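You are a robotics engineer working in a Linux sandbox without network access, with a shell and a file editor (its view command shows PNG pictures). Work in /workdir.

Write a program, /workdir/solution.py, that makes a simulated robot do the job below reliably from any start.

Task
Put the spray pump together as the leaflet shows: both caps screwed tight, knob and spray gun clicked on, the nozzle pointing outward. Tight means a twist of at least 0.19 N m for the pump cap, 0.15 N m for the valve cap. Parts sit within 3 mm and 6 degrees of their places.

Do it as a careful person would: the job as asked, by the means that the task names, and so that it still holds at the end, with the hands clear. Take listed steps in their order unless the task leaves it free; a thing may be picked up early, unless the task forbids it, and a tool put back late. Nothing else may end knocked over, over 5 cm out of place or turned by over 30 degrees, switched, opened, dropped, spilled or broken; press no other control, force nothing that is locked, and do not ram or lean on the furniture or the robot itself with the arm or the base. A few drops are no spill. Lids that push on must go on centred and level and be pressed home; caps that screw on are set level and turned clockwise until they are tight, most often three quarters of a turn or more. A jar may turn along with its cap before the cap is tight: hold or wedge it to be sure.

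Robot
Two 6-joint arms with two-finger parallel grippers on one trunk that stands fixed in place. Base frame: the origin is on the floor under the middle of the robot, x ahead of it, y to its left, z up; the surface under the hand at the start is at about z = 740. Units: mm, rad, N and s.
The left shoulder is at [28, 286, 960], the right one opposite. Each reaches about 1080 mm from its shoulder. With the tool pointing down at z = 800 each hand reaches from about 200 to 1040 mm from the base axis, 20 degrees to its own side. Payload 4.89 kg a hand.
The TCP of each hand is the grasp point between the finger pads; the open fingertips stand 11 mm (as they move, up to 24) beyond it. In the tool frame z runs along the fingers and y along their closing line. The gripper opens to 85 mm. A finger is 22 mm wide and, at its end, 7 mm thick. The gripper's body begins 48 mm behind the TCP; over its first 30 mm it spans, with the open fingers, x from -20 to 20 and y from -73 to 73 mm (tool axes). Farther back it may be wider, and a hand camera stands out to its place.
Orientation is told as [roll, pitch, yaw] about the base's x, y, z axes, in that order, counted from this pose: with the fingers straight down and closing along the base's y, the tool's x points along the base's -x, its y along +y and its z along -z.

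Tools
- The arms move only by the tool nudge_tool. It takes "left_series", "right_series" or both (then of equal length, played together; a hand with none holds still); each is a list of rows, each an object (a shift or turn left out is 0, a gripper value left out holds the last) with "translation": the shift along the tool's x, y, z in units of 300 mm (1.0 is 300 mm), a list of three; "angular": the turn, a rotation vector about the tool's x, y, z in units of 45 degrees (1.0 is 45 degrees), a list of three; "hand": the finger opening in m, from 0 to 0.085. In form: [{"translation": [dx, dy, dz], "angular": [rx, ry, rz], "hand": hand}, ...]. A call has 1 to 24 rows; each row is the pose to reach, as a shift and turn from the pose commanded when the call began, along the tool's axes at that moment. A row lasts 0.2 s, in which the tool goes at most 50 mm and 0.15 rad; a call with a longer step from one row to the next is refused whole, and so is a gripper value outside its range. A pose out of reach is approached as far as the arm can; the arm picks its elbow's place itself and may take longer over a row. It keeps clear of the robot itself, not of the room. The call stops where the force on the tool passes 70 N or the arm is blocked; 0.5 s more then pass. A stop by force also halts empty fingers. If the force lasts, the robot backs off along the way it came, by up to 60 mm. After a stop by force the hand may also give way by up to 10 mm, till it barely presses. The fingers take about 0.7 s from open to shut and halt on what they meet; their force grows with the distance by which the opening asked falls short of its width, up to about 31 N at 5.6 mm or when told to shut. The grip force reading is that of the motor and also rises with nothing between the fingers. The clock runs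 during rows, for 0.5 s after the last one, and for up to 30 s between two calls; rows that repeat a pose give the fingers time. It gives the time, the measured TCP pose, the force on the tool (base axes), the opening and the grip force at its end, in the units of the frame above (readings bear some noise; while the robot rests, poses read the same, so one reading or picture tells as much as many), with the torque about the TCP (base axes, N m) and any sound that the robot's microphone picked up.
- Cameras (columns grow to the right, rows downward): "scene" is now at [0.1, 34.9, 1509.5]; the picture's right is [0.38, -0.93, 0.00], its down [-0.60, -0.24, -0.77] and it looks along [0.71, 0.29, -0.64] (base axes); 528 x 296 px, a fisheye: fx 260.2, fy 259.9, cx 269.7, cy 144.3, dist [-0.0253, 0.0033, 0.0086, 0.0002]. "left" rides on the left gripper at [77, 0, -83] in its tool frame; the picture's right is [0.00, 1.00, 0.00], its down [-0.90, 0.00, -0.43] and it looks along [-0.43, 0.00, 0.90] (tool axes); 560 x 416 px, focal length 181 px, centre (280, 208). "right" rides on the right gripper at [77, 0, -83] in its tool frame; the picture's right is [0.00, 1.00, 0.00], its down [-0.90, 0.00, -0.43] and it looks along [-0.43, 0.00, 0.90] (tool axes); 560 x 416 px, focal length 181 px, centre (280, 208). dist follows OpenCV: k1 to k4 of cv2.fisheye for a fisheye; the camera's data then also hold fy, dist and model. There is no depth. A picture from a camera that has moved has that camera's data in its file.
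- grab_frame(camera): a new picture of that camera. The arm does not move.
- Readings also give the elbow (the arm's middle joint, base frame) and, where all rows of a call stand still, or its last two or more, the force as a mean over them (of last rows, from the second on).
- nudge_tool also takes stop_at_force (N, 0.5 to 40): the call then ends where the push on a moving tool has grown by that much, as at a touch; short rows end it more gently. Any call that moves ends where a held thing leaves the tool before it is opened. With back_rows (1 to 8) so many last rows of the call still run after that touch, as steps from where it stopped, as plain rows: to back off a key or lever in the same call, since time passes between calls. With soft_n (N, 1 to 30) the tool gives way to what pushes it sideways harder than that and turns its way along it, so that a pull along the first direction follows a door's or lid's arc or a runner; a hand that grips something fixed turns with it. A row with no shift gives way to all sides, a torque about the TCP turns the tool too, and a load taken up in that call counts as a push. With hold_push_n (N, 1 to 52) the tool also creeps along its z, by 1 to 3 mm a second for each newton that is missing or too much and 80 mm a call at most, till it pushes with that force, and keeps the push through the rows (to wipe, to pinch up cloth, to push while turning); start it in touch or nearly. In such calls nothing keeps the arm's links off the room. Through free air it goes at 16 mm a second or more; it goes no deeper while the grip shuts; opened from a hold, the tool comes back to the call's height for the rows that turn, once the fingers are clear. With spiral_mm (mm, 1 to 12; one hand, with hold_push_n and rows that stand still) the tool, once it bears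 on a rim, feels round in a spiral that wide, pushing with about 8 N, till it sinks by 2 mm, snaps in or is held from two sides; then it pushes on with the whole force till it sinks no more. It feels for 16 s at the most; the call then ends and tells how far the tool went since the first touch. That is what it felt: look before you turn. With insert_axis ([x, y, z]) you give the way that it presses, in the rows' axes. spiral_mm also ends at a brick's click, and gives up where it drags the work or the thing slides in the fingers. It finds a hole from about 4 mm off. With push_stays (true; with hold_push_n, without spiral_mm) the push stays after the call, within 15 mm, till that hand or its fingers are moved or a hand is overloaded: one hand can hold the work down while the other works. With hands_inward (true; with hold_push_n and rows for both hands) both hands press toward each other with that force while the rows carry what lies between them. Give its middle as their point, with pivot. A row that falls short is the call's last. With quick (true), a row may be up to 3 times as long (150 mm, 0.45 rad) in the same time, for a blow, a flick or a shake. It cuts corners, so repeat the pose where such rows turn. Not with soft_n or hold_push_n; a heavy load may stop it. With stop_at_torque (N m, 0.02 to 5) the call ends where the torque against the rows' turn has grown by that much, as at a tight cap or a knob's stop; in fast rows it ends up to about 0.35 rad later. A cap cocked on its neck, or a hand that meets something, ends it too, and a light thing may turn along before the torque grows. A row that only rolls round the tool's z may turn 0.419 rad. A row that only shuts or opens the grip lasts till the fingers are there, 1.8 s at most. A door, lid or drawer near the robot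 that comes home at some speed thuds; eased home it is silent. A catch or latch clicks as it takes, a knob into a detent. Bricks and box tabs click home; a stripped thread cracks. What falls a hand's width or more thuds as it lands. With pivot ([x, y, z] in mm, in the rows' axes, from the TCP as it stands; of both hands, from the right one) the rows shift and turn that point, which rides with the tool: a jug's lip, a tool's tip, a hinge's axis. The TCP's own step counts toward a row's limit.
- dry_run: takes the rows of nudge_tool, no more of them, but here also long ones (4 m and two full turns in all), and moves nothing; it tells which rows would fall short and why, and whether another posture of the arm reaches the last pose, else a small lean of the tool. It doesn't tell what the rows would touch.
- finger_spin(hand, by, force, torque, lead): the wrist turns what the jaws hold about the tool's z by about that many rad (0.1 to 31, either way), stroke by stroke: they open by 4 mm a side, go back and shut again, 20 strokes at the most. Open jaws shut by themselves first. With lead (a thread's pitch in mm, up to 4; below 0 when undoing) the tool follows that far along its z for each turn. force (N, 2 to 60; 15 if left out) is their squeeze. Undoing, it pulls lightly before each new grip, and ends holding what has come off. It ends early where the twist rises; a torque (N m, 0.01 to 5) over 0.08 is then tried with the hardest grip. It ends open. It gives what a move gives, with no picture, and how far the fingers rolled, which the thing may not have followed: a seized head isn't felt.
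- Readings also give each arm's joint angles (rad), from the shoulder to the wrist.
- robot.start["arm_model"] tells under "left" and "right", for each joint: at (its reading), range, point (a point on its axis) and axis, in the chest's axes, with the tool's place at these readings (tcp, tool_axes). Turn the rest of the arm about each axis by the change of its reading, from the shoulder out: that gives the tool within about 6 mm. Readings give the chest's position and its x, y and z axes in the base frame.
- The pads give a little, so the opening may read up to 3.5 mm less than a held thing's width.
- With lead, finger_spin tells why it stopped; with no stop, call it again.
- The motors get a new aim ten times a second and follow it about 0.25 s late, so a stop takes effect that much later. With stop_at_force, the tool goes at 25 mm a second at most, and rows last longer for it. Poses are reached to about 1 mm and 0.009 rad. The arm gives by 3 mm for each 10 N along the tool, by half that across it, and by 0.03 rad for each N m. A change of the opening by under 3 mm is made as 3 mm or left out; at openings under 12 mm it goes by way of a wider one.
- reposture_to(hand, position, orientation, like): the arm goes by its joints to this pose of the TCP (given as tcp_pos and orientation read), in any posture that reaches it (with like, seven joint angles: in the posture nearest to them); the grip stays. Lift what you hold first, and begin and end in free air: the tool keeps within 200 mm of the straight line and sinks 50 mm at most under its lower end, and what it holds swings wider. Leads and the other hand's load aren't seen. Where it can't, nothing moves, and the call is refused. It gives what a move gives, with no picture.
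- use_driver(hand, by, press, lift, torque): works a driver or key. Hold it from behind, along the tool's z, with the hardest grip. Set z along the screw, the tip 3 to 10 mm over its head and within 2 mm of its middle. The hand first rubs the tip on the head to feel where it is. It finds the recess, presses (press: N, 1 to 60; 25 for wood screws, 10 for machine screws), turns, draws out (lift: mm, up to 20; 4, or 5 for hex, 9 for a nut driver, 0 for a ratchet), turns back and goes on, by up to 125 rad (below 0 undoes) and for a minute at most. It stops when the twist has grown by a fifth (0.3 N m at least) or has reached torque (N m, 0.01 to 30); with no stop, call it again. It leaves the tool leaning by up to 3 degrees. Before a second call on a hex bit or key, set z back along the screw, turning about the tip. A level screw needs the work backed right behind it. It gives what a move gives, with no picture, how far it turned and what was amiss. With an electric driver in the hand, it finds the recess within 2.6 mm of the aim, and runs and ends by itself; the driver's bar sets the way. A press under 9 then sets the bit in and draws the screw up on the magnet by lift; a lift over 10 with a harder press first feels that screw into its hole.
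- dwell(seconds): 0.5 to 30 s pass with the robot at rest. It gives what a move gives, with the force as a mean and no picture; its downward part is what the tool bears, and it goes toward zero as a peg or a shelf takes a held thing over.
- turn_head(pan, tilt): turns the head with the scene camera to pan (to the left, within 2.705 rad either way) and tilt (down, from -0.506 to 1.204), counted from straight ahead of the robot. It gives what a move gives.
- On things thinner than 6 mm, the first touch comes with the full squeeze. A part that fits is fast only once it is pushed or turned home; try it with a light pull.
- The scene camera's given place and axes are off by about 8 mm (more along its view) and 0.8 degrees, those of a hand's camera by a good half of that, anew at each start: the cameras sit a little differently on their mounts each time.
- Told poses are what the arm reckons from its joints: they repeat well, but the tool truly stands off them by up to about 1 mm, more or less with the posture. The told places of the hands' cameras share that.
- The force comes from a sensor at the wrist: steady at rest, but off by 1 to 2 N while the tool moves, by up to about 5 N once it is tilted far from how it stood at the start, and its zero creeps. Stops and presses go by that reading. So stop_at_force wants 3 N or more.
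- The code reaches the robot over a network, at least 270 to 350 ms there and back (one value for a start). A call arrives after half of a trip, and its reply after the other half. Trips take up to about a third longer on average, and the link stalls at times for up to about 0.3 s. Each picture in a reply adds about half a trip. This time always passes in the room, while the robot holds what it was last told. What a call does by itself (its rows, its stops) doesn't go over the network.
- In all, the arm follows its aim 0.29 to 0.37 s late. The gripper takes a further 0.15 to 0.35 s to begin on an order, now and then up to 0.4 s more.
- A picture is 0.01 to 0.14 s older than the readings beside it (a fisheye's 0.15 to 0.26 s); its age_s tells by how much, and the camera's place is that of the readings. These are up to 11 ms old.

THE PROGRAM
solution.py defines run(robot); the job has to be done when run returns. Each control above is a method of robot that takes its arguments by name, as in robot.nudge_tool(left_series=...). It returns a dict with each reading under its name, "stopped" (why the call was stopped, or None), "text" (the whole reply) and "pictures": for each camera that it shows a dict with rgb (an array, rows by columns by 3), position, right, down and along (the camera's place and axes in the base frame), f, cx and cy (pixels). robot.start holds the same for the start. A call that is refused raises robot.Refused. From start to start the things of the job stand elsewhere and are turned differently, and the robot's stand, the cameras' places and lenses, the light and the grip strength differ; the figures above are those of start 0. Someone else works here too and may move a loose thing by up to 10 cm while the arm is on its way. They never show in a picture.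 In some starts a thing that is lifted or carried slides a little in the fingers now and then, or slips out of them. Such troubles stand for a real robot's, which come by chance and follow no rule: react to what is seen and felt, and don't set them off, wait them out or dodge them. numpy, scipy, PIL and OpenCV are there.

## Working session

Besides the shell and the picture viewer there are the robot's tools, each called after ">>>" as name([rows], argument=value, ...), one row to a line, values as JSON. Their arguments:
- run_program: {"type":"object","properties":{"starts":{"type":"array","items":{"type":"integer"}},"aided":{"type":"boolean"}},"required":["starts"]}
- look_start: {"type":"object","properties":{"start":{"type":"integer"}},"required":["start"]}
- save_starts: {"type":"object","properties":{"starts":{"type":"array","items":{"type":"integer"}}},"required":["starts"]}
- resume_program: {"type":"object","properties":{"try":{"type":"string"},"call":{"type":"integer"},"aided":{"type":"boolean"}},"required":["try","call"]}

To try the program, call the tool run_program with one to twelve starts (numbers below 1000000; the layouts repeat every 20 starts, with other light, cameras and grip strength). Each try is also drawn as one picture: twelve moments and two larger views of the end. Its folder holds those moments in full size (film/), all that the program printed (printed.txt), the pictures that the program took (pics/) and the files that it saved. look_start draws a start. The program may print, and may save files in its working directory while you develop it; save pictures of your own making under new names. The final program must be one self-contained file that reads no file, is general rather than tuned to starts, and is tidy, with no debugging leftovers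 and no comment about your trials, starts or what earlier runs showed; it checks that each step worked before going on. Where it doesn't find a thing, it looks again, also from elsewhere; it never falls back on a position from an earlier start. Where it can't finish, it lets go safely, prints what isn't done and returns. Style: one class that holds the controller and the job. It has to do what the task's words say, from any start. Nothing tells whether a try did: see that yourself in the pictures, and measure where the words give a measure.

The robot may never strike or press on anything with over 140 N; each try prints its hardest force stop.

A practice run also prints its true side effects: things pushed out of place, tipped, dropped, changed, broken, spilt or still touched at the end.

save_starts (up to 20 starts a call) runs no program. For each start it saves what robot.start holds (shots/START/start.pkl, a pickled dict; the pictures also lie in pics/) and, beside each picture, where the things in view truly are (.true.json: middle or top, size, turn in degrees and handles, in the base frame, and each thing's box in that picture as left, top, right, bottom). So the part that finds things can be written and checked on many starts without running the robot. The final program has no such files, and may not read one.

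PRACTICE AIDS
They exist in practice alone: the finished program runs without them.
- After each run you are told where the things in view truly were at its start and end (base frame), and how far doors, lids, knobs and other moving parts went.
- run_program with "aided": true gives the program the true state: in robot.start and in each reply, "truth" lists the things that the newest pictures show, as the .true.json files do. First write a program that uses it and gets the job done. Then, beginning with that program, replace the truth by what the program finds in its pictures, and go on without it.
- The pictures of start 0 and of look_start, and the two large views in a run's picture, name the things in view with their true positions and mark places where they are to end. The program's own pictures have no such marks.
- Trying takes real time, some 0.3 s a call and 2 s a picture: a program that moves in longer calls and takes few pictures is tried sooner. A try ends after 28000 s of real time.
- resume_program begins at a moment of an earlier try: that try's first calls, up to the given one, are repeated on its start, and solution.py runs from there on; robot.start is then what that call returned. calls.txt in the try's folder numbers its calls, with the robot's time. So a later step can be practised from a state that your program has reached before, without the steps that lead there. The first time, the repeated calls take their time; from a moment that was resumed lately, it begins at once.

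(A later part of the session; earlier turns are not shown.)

>>> run_program(starts=[312,313,314,315,316,317,318,319,320,321,322,323])

```text
start 312: the program ran to its end; ended at 970 s after 376 calls; force stops 0; side effects: none; picture: runs/034_start312/film.png
truly, at the start (base frame, mm): neck gasket middle [369.0, 2.0, 758.0], turned 62.0 degrees; pump barrel middle [495.0, 286.0, 806.0], turned -38.0 degrees; pump piston middle [595.0, 260.0, 819.0], turned -90.0 degrees; suction tube middle [595.0, -230.0, 820.0], turned -90.0 degrees; relief valve middle [438.0, -210.0, 767.0], turned -109.0 degrees; pump cap middle [346.0, 141.0, 770.0], turned 57.0 degrees; pump knob middle [465.0, -385.0, 769.0], turned -177.0 degrees; spray gun middle [571.0, -351.0, 764.0], turned -134.0 degrees; valve cap middle [387.0, -112.0, 766.0], turned -3.0 degrees; pump tank middle [535.0, -30.0, 820.0], turned -90.0 degrees; spray pump board middle [515.0, -30.0, 776.0], turned -90.0 degrees; spray pump leaflet middle [837.0, -75.0, 873.0], turned -92.0 degrees
truly, at the end (base frame, mm): pump piston middle [535.0, -29.0, 867.0], turned -122.0 degrees; pump cap middle [535.0, -30.0, 888.0], turned 24.0 degrees; pump knob middle [535.0, -29.0, 938.0], turned -140.0 degrees; spray gun middle [532.0, -114.0, 899.0], turned -91.0 degrees; valve cap middle [537.0, 36.0, 884.0], turned -7.0 degrees
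truly, parts that move: teal card box right front ear turns from 90 (shut) to 0 (open) degrees: -0 at the start, -0 to -0 on the way, -0 at the end; teal card box right side turns from 90 (shut) to 0 (open) degrees: 0 at the start, 0 to 0 on the way, 0 at the end; teal card box right back ear turns from 90 (shut) to 0 (open) degrees: 0 at the start, 0 to 0 on the way, 0 at the end; teal card box right lid wing turns from 90 (shut) to 0 (open) degrees: 0 at the start, 0 to 0 on the way, 0 at the end
The spray pump is put together.

start 313: the program ran to its end; ended at 1346 s after 516 calls; force stops 0; side effects: none; picture: runs/034_start313/film.png
truly, at the start (base frame, mm): neck gasket middle [654.0, 231.0, 758.0], turned -3.0 degrees; pump barrel middle [363.0, 271.0, 806.0], turned 103.0 degrees; pump piston middle [595.0, 360.0, 819.0], turned -90.0 degrees; suction tube middle [595.0, -130.0, 820.0], turned -90.0 degrees; relief valve middle [644.0, -208.0, 767.0], turned -156.0 degrees; pump cap middle [391.0, 150.0, 772.0], turned 138.0 degrees; pump knob middle [493.0, -242.0, 769.0], turned 132.0 degrees; spray gun middle [499.0, -159.0, 764.0], turned -131.0 degrees; valve cap middle [446.0, -67.0, 766.0], turned -3.0 degrees; pump tank middle [535.0, 70.0, 820.0], turned -90.0 degrees; spray pump board middle [515.0, 70.0, 776.0], turned -90.0 degrees
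truly, at the end (base frame, mm): pump piston middle [535.0, 69.0, 867.0], turned -132.0 degrees; pump cap middle [535.0, 69.0, 888.0], turned 116.0 degrees; pump knob middle [535.0, 69.0, 938.0], turned 171.0 degrees; spray gun middle [532.0, -15.0, 899.0], turned -91.0 degrees; valve cap middle [538.0, 135.0, 884.0], turned -9.0 degrees
spray gun: it has swung round in the fingers
spray gun: it was not found
spray gun: the hand has no room at the neck with this grip
putting it down: it slipped out of the fingers
The spray pump is put together.

start 314: the program ran to its end; ended at 909 s after 368 calls; force stops 0; side effects: none; picture: runs/034_start314/film.png
truly, at the start (base frame, mm): neck gasket middle [429.0, 281.0, 758.0], turned 60.0 degrees; pump barrel middle [585.0, 225.0, 806.0], turned 57.0 degrees; pump piston middle [645.0, 360.0, 819.0], turned -90.0 degrees; suction tube middle [645.0, -130.0, 820.0], turned -90.0 degrees; relief valve middle [691.0, -224.0, 767.0], turned -28.0 degrees; pump cap middle [488.0, 417.0, 772.0], turned 150.0 degrees; pump knob middle [493.0, -294.0, 769.0], turned 55.0 degrees; spray gun middle [492.0, -221.0, 764.0], turned 8.0 degrees; valve cap middle [457.0, 175.0, 766.0], turned -49.0 degrees; pump tank middle [585.0, 70.0, 820.0], turned -90.0 degrees; spray pump board middle [565.0, 70.0, 776.0], turned -90.0 degrees
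truly, at the end (base frame, mm): pump piston middle [585.0, 69.0, 867.0], turned -111.0 degrees; pump cap middle [585.0, 69.0, 888.0], turned 100.0 degrees; pump knob middle [585.0, 69.0, 938.0], turned 113.0 degrees; spray gun middle [583.0, -15.0, 899.0], turned -90.0 degrees; valve cap middle [587.0, 135.0, 884.0], turned -97.0 degrees
The spray pump is put together.

start 315: the program ran to its end; ended at 924 s after 372 calls; force stops 0; side effects: none; picture: runs/034_start315/film.png
truly, at the start (base frame, mm): neck gasket middle [705.0, 291.0, 758.0], turned -112.0 degrees; pump barrel middle [707.0, 489.0, 806.0], turned 169.0 degrees; pump piston middle [745.0, 410.0, 819.0], turned -90.0 degrees; suction tube middle [745.0, -80.0, 820.0], turned -90.0 degrees; relief valve middle [787.0, -134.0, 767.0], turned -105.0 degrees; pump cap middle [792.0, 274.0, 772.0], turned 119.0 degrees; pump knob middle [688.0, -221.0, 769.0], turned -20.0 degrees; spray gun middle [687.0, -157.0, 764.0], turned 16.0 degrees; valve cap middle [551.0, -152.0, 766.0], turned -153.0 degrees; pump tank middle [685.0, 120.0, 820.0], turned -90.0 degrees; spray pump board middle [665.0, 120.0, 776.0], turned -90.0 degrees
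truly, at the end (base frame, mm): pump piston middle [685.0, 120.0, 867.0], turned -122.0 degrees; pump cap middle [685.0, 120.0, 888.0], turned 87.0 degrees; pump knob middle [685.0, 120.0, 938.0], turned 59.0 degrees; spray gun middle [681.0, 36.0, 899.0], turned -92.0 degrees; valve cap middle [688.0, 186.0, 884.0], turned -159.0 degrees
truly, parts that move: teal card box right side turns from 90 (shut) to 0 (open) degrees: 0 at the start, 0 to 0 on the way, 0 at the end
The spray pump is put together.

start 316: the program ran to its end; ended at 953 s after 371 calls; force stops 0; side effects: none; picture: runs/034_start316/film.png
truly, at the start (base frame, mm): neck gasket middle [662.0, 329.0, 758.0], turned 137.0 degrees; pump barrel middle [753.0, 92.0, 806.0], turned -47.0 degrees; pump piston middle [695.0, 260.0, 819.0], turned -90.0 degrees; suction tube middle [695.0, -230.0, 820.0], turned -90.0 degrees; relief valve middle [632.0, -377.0, 767.0], turned 5.0 degrees; pump cap middle [512.0, 151.0, 772.0], turned -162.0 degrees; pump knob middle [733.0, -338.0, 769.0], turned -72.0 degrees; spray gun middle [613.0, -279.0, 764.0], turned 178.0 degrees; valve cap middle [661.0, -415.0, 766.0], turned -164.0 degrees; pump tank middle [635.0, -30.0, 820.0], turned -90.0 degrees; spray pump leaflet middle [917.0, 81.0, 873.0], turned -91.0 degrees; spray pump board middle [615.0, -30.0, 776.0], turned -90.0 degrees
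truly, at the end (base frame, mm): pump piston middle [635.0, -29.0, 867.0], turned -120.0 degrees; pump cap middle [634.0, -28.0, 888.0], turned 178.0 degrees; pump knob middle [635.0, -29.0, 938.0], turned -54.0 degrees; spray gun middle [632.0, -113.0, 899.0], turned -91.0 degrees; valve cap middle [636.0, 38.0, 884.0], turned -138.0 degrees
The spray pump is put together.

start 317: the program ran to its end; ended at 901 s after 352 calls; force stops 0; side effects: none; picture: runs/034_start317/film.png
truly, at the start (base frame, mm): neck gasket middle [632.0, 74.0, 758.0], turned 89.0 degrees; pump barrel middle [652.0, 388.0, 806.0], turned 92.0 degrees; pump piston middle [595.0, 410.0, 819.0], turned -90.0 degrees; suction tube middle [595.0, -80.0, 820.0], turned -90.0 degrees; relief valve middle [593.0, -191.0, 767.0], turned 79.0 degrees; pump cap middle [406.0, 113.0, 772.0], turned 30.0 degrees; pump knob middle [511.0, -201.0, 769.0], turned -50.0 degrees; spray gun middle [535.0, -108.0, 764.0], turned 69.0 degrees; valve cap middle [403.0, -157.0, 766.0], turned -42.0 degrees; pump tank middle [535.0, 120.0, 820.0], turned -90.0 degrees; spray pump leaflet middle [819.0, 194.0, 873.0], turned -82.0 degrees; spray pump board middle [515.0, 120.0, 776.0], turned -90.0 degrees
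truly, at the end (base frame, mm): pump piston middle [535.0, 118.0, 867.0], turned -120.0 degrees; pump cap middle [535.0, 119.0, 888.0], turned 39.0 degrees; pump knob middle [535.0, 118.0, 938.0], turned -31.0 degrees; spray gun middle [532.0, 35.0, 899.0], turned -91.0 degrees; valve cap middle [538.0, 185.0, 884.0], turned -39.0 degrees
The spray pump is put together.

start 318: the program ran to its end; ended at 1623 s after 583 calls; force stops 0; side effects: none; picture: runs/034_start318/film.png
truly, at the start (base frame, mm): neck gasket middle [527.0, -22.0, 758.0], turned -2.0 degrees; pump barrel middle [742.0, 96.0, 806.0], turned 164.0 degrees; pump piston middle [695.0, 260.0, 819.0], turned -90.0 degrees; suction tube middle [695.0, -230.0, 820.0], turned -90.0 degrees; relief valve middle [532.0, -361.0, 767.0], turned 120.0 degrees; pump cap middle [575.0, 209.0, 772.0], turned -80.0 degrees; pump knob middle [638.0, -220.0, 769.0], turned -113.0 degrees; spray gun middle [755.0, -296.0, 763.0], turned 1.0 degrees; valve cap middle [716.0, -123.0, 766.0], turned 13.0 degrees; pump tank middle [635.0, -30.0, 820.0], turned -90.0 degrees; spray pump board middle [615.0, -30.0, 776.0], turned -90.0 degrees; spray pump leaflet middle [930.0, 18.0, 873.0], turned -88.0 degrees
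truly, at the end (base frame, mm): pump piston middle [635.0, -31.0, 867.0], turned -146.0 degrees; pump cap middle [635.0, -31.0, 888.0], turned -102.0 degrees; pump knob middle [635.0, -31.0, 938.0], turned 64.0 degrees; spray gun middle [632.0, -115.0, 899.0], turned -92.0 degrees; valve cap middle [637.0, 35.0, 884.0], turned 66.0 degrees
truly, parts that move: teal card box right side turns from 90 (shut) to 0 (open) degrees: 0 at the start, 0 to 0 on the way, 0 at the end
piston: it slipped out of the fingers
piston: there is no room to grasp it
piston: it was not found
spray gun: it slipped out of the fingers
The spray pump is put together.

start 319: the program ran to its end; ended at 909 s after 357 calls; force stops 0; side effects: none; picture: runs/034_start319/film.png
truly, at the start (base frame, mm): neck gasket middle [469.0, 49.0, 758.0], turned 90.0 degrees; pump barrel middle [715.0, 268.0, 806.0], turned -116.0 degrees; pump piston middle [645.0, 210.0, 819.0], turned -90.0 degrees; suction tube middle [645.0, -280.0, 820.0], turned -90.0 degrees; relief valve middle [689.0, -337.0, 767.0], turned 19.0 degrees; pump cap middle [595.0, 65.0, 772.0], turned 18.0 degrees; pump knob middle [481.0, -450.0, 769.0], turned 173.0 degrees; spray gun middle [491.0, -318.0, 764.0], turned 83.0 degrees; valve cap middle [412.0, -33.0, 766.0], turned -143.0 degrees; pump tank middle [585.0, -80.0, 820.0], turned -90.0 degrees; spray pump board middle [565.0, -80.0, 776.0], turned -90.0 degrees
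truly, at the end (base frame, mm): pump piston middle [584.0, -80.0, 867.0], turned -122.0 degrees; pump cap middle [585.0, -81.0, 888.0], turned 69.0 degrees; pump knob middle [584.0, -80.0, 938.0], turned -139.0 degrees; spray gun middle [582.0, -165.0, 899.0], turned -91.0 degrees; valve cap middle [588.0, -15.0, 884.0], turned -160.0 degrees
The spray pump is put together.

start 320: the program ran to its end; ended at 973 s after 391 calls; force stops 0; side effects: none; picture: runs/034_start320/film.png
truly, at the start (base frame, mm): neck gasket middle [530.0, 279.0, 758.0], turned 153.0 degrees; pump barrel middle [628.0, 155.0, 806.0], turned 177.0 degrees; pump piston middle [745.0, 310.0, 819.0], turned -90.0 degrees; suction tube middle [745.0, -180.0, 820.0], turned -90.0 degrees; relief valve middle [721.0, -226.0, 767.0], turned -7.0 degrees; pump cap middle [792.0, 94.0, 772.0], turned 125.0 degrees; pump knob middle [580.0, -336.0, 769.0], turned 14.0 degrees; spray gun middle [568.0, -183.0, 764.0], turned 166.0 degrees; valve cap middle [561.0, -62.0, 766.0], turned 6.0 degrees; pump tank middle [685.0, 20.0, 820.0], turned -90.0 degrees; spray pump board middle [665.0, 20.0, 776.0], turned -90.0 degrees; teal card box right side middle [523.0, 122.0, 636.0], turned to 0.0 degrees (shut 90.0, open 0.0)
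truly, at the end (base frame, mm): pump piston middle [685.0, 20.0, 867.0], turned -120.0 degrees; pump cap middle [685.0, 20.0, 888.0], turned -134.0 degrees; pump knob middle [685.0, 20.0, 938.0], turned 43.0 degrees; spray gun middle [682.0, -64.0, 899.0], turned -91.0 degrees; valve cap middle [688.0, 86.0, 884.0], turned -11.0 degrees
truly, parts that move: teal card box right side turns from 90 (shut) to 0 (open) degrees: 0 at the start, 0 to 0 on the way, 0 at the end
The spray pump is put together.

start 321: the program ran to its end; ended at 991 s after 386 calls; force stops 0; side effects: none; picture: runs/034_start321/film.png
truly, at the start (base frame, mm): neck gasket middle [397.0, 12.0, 758.0], turned -149.0 degrees; pump barrel middle [367.0, 434.0, 806.0], turned 5.0 degrees; pump piston middle [595.0, 410.0, 819.0], turned -90.0 degrees; suction tube middle [595.0, -80.0, 820.0], turned -90.0 degrees; relief valve middle [530.0, -115.0, 767.0], turned 102.0 degrees; pump cap middle [379.0, 289.0, 772.0], turned 69.0 degrees; pump knob middle [434.0, -212.0, 769.0], turned -145.0 degrees; spray gun middle [509.0, -243.0, 764.0], turned -66.0 degrees; valve cap middle [429.0, -49.0, 766.0], turned -179.0 degrees; pump tank middle [535.0, 120.0, 820.0], turned -90.0 degrees; spray pump board middle [515.0, 120.0, 776.0], turned -90.0 degrees; spray pump leaflet middle [836.0, 165.0, 873.0], turned -91.0 degrees
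truly, at the end (base frame, mm): pump piston middle [536.0, 119.0, 867.0], turned -121.0 degrees; pump cap middle [535.0, 119.0, 888.0], turned 39.0 degrees; pump knob middle [536.0, 119.0, 938.0], turned -126.0 degrees; spray gun middle [532.0, 35.0, 899.0], turned -91.0 degrees; valve cap middle [538.0, 185.0, 884.0], turned -163.0 degrees
The spray pump is put together.

start 322: the program ran to its end; ended at 1027 s after 407 calls; force stops 0; side effects: none; picture: runs/034_start322/film.png
truly, at the start (base frame, mm): neck gasket middle [460.0, 177.0, 758.0], turned -81.0 degrees; pump barrel middle [458.0, -49.0, 806.0], turned -73.0 degrees; pump piston middle [645.0, 260.0, 819.0], turned -90.0 degrees; suction tube middle [645.0, -230.0, 820.0], turned -90.0 degrees; relief valve middle [632.0, -344.0, 767.0], turned -176.0 degrees; pump cap middle [431.0, 58.0, 772.0], turned -133.0 degrees; pump knob middle [620.0, -289.0, 769.0], turned -98.0 degrees; spray gun middle [695.0, -376.0, 764.0], turned 45.0 degrees; valve cap middle [451.0, -167.0, 766.0], turned -99.0 degrees; pump tank middle [585.0, -30.0, 820.0], turned -90.0 degrees; spray pump board middle [565.0, -30.0, 776.0], turned -90.0 degrees
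truly, at the end (base frame, mm): pump piston middle [585.0, -31.0, 867.0], turned -99.0 degrees; pump cap middle [585.0, -31.0, 888.0], turned -134.0 degrees; pump knob middle [585.0, -31.0, 938.0], turned -81.0 degrees; spray gun middle [582.0, -115.0, 899.0], turned -91.0 degrees; valve cap middle [588.0, 35.0, 884.0], turned -102.0 degrees
gasket: it slipped out of the fingers
barrel: it slipped out of the fingers
piston: it slipped out of the fingers
The spray pump is put together.

start 323: the program ran to its end; ended at 1047 s after 411 calls; force stops 0; side effects: none; picture: runs/034_start323/film.png
truly, at the start (base frame, mm): neck gasket middle [512.0, 217.0, 758.0], turned -98.0 degrees; pump barrel middle [729.0, 274.0, 806.0], turned -158.0 degrees; pump piston middle [695.0, 410.0, 819.0], turned -90.0 degrees; suction tube middle [695.0, -80.0, 820.0], turned -90.0 degrees; relief valve middle [592.0, -249.0, 767.0], turned -75.0 degrees; pump cap middle [527.0, 449.0, 772.0], turned 16.0 degrees; pump knob middle [592.0, -116.0, 769.0], turned -88.0 degrees; spray gun middle [680.0, -218.0, 764.0], turned 12.0 degrees; valve cap middle [647.0, -21.0, 766.0], turned -179.0 degrees; pump tank middle [635.0, 120.0, 820.0], turned -90.0 degrees; spray pump board middle [615.0, 120.0, 776.0], turned -90.0 degrees
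truly, at the end (base frame, mm): pump piston middle [636.0, 119.0, 867.0], turned -123.0 degrees; pump cap middle [635.0, 119.0, 888.0], turned -32.0 degrees; pump knob middle [636.0, 119.0, 938.0], turned -69.0 degrees; spray gun middle [632.0, 35.0, 899.0], turned -91.0 degrees; valve cap middle [638.0, 185.0, 884.0], turned 105.0 degrees
suction tube: it slipped out of the fingers
suction tube: it slipped out of the fingers
The spray pump is put together.
```

```bash
cd /workdir && cmp solution.py clean_034.py && echo same && ls runs/034_start313 && ls runs/034_start313/pics | wc -l && ls runs/034_start313/film && tail -3 runs/034_start313/calls.txt && cat runs/034_start313/printed.txt | tail -8
```

```text
same
calls.txt
film
film.png
pics
printed.txt
solution.py
274
00_0s.png
01_46s.png
02_80s.png
03_147s.png
04_214s.png
05_273s.png
06_423s.png
07_524s.png
08_749s.png
09_1048s.png
10_1165s.png
11_1346s.png
514 1339.6 s nudge_tool
515 1339.9 s grab_frame
516 1345.6 s nudge_tool
spray gun: it has swung round in the fingers
spray gun: it was not found
spray gun: the hand has no room at the neck with this grip
putting it down: it slipped out of the fingers
The spray pump is put together.
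```

View /workdir/runs/034_start313/film.png

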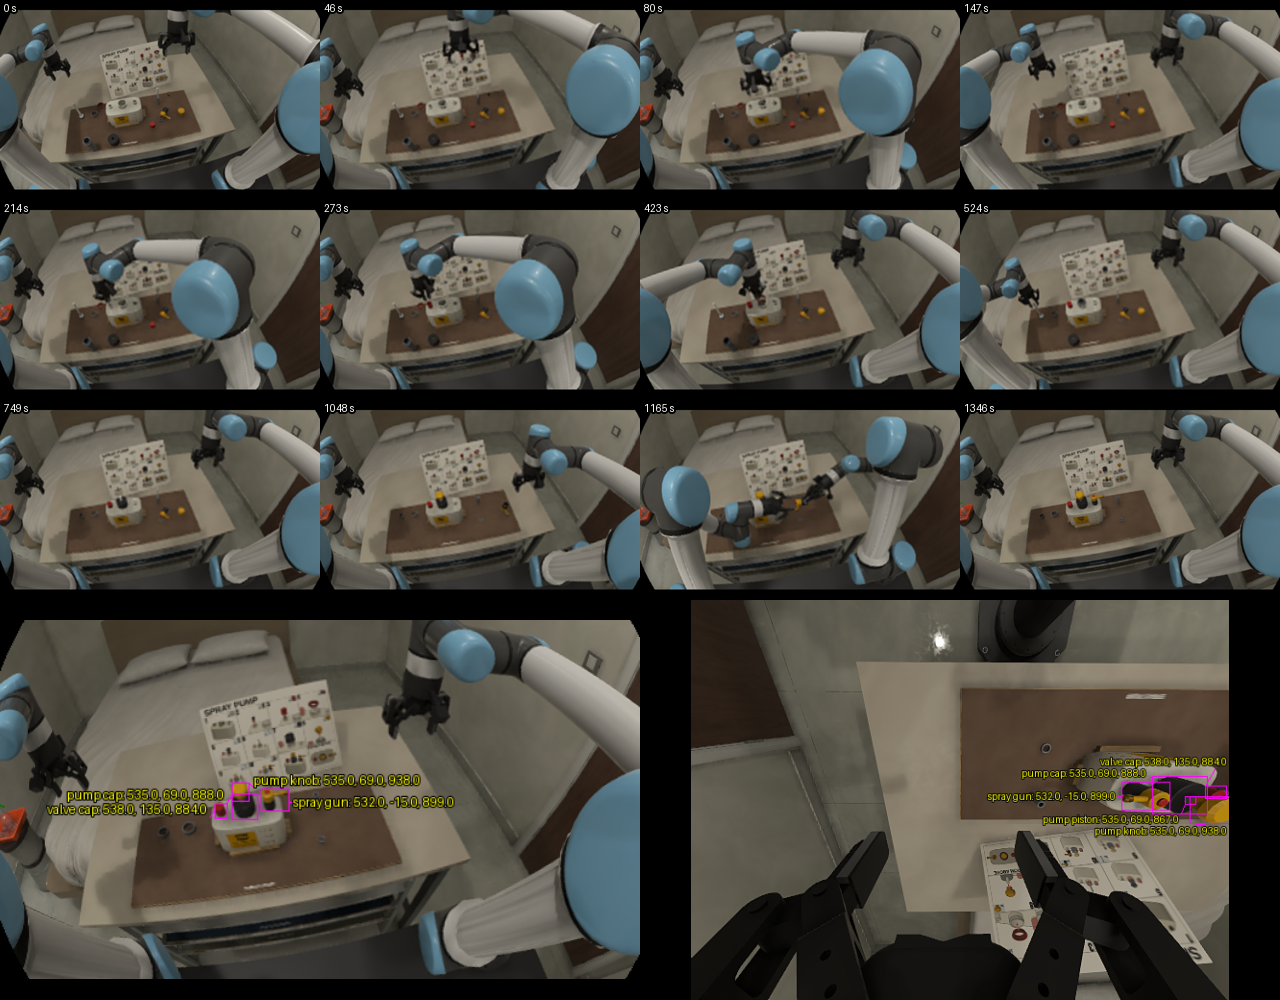

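View /workdir/runs/034_start318/film.png

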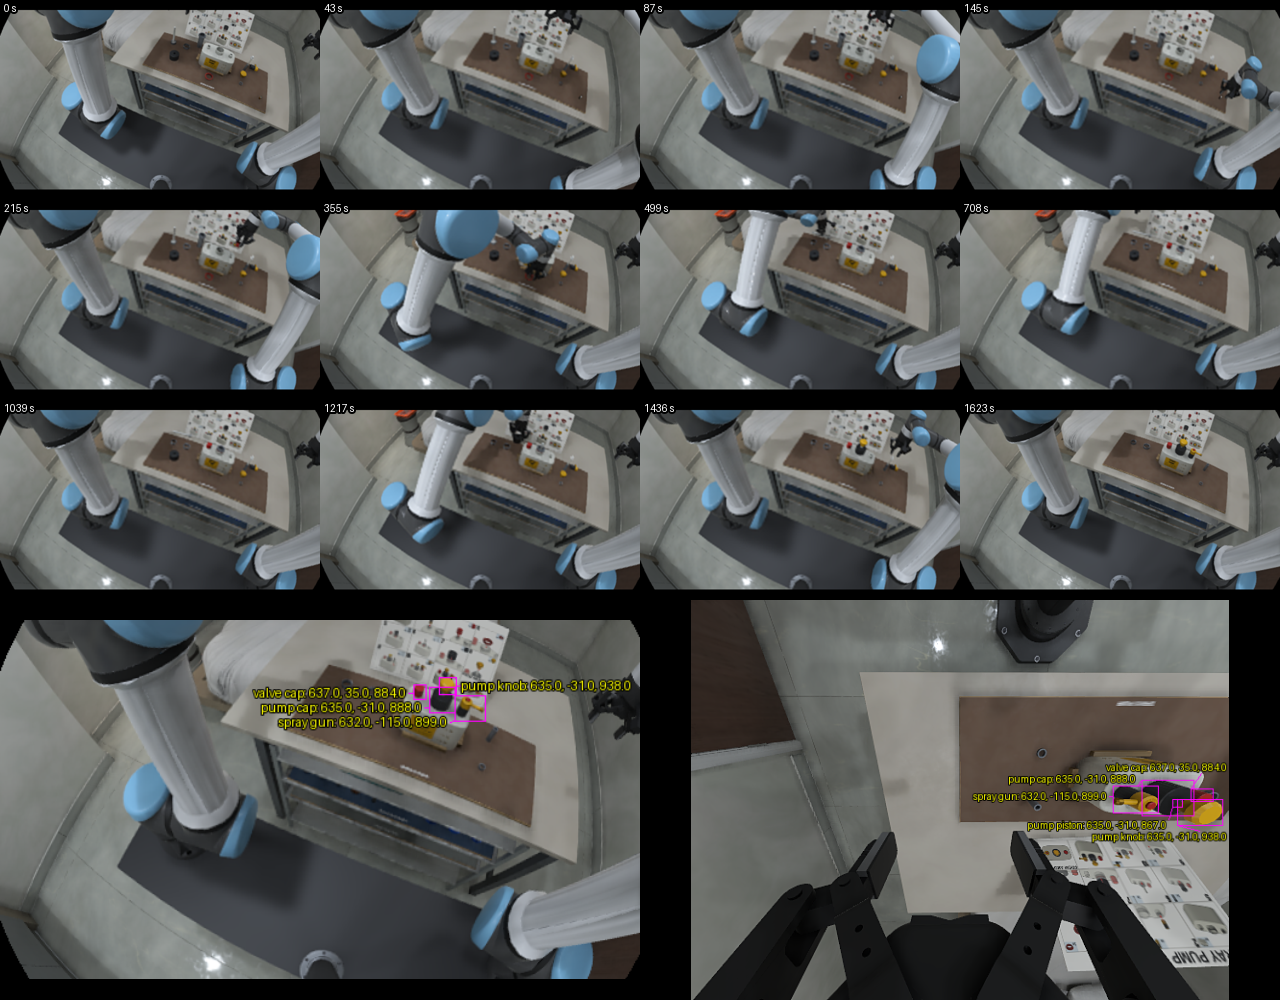

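```bash
cd /workdir && cmp solution.py runs/034_start323/solution.py && echo "identical to the file that ran"; grep -nE "^(class|def) " solution.py; grep -n "print(" solution.py; grep -n "#" solution.py | cut -c1-130; grep -niE "trial run|debug|start [0-9]|earlier run|todo" solution.py; cat runs/034_*/printed.txt | sort | uniq -c
```

```text
identical to the file that ran
108:class PumpAssembly:
1869:def run(robot):
1836:            print(f"{title}: {setback}")
1866:        print("Not done: " + ", ".join(left) if left else "The spray pump is put together.")
16:# Outlines of round things: (radius, height, colour up to the next corner), from the foot outward and up.
49:# The tank's frame: origin on the board under the pump neck, y toward the valve neck, z up.
65:# The parts in the leaflet's order.
66:#   mouth, touch, seat: height of the foot over the board as it enters, as it comes to rest, and when it is home
67:#   top, foot: grips from either end as (width, height of the fingertips on the part, offset from its axis)
68:#   lying: its tilt when it lies on its side; area: how large it looks, in mm^2
69:#   by_colour: how much its colour counts against its edges in telling how it rests
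70:#   probe: the opening with which the fingertips feel its top; tight: the twist in N m that a cap needs
94:# Where the left hand looks from, in the tank's frame, round by round; the right hand mirrors it.
135:    # ---------------------------------------------------------------- geometry
292:    # ---------------------------------------------------------------- pictures
344:    # ---------------------------------------------------------------- fitting outlines to edges
465:    # ---------------------------------------------------------------- finding the tank, calibrating the cameras
596:    # ---------------------------------------------------------------- finding the parts
921:    # ---------------------------------------------------------------- moving
1048:    # ---------------------------------------------------------------- keeping clear
1133:    # ---------------------------------------------------------------- grasping
1426:    # ---------------------------------------------------------------- passing a part from hand to hand
1510:    # ---------------------------------------------------------------- fitting the parts
     12 The spray pump is put together.
      1 barrel: it slipped out of the fingers
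      1 gasket: it slipped out of the fingers
      2 piston: it slipped out of the fingers
      1 piston: it was not found
      1 piston: there is no room to grasp it
      1 putting it down: it slipped out of the fingers
      1 spray gun: it has swung round in the fingers
      1 spray gun: it slipped out of the fingers
      1 spray gun: it was not found
      1 spray gun: the hand has no room at the neck with this grip
      2 suction tube: it slipped out of the fingers
```

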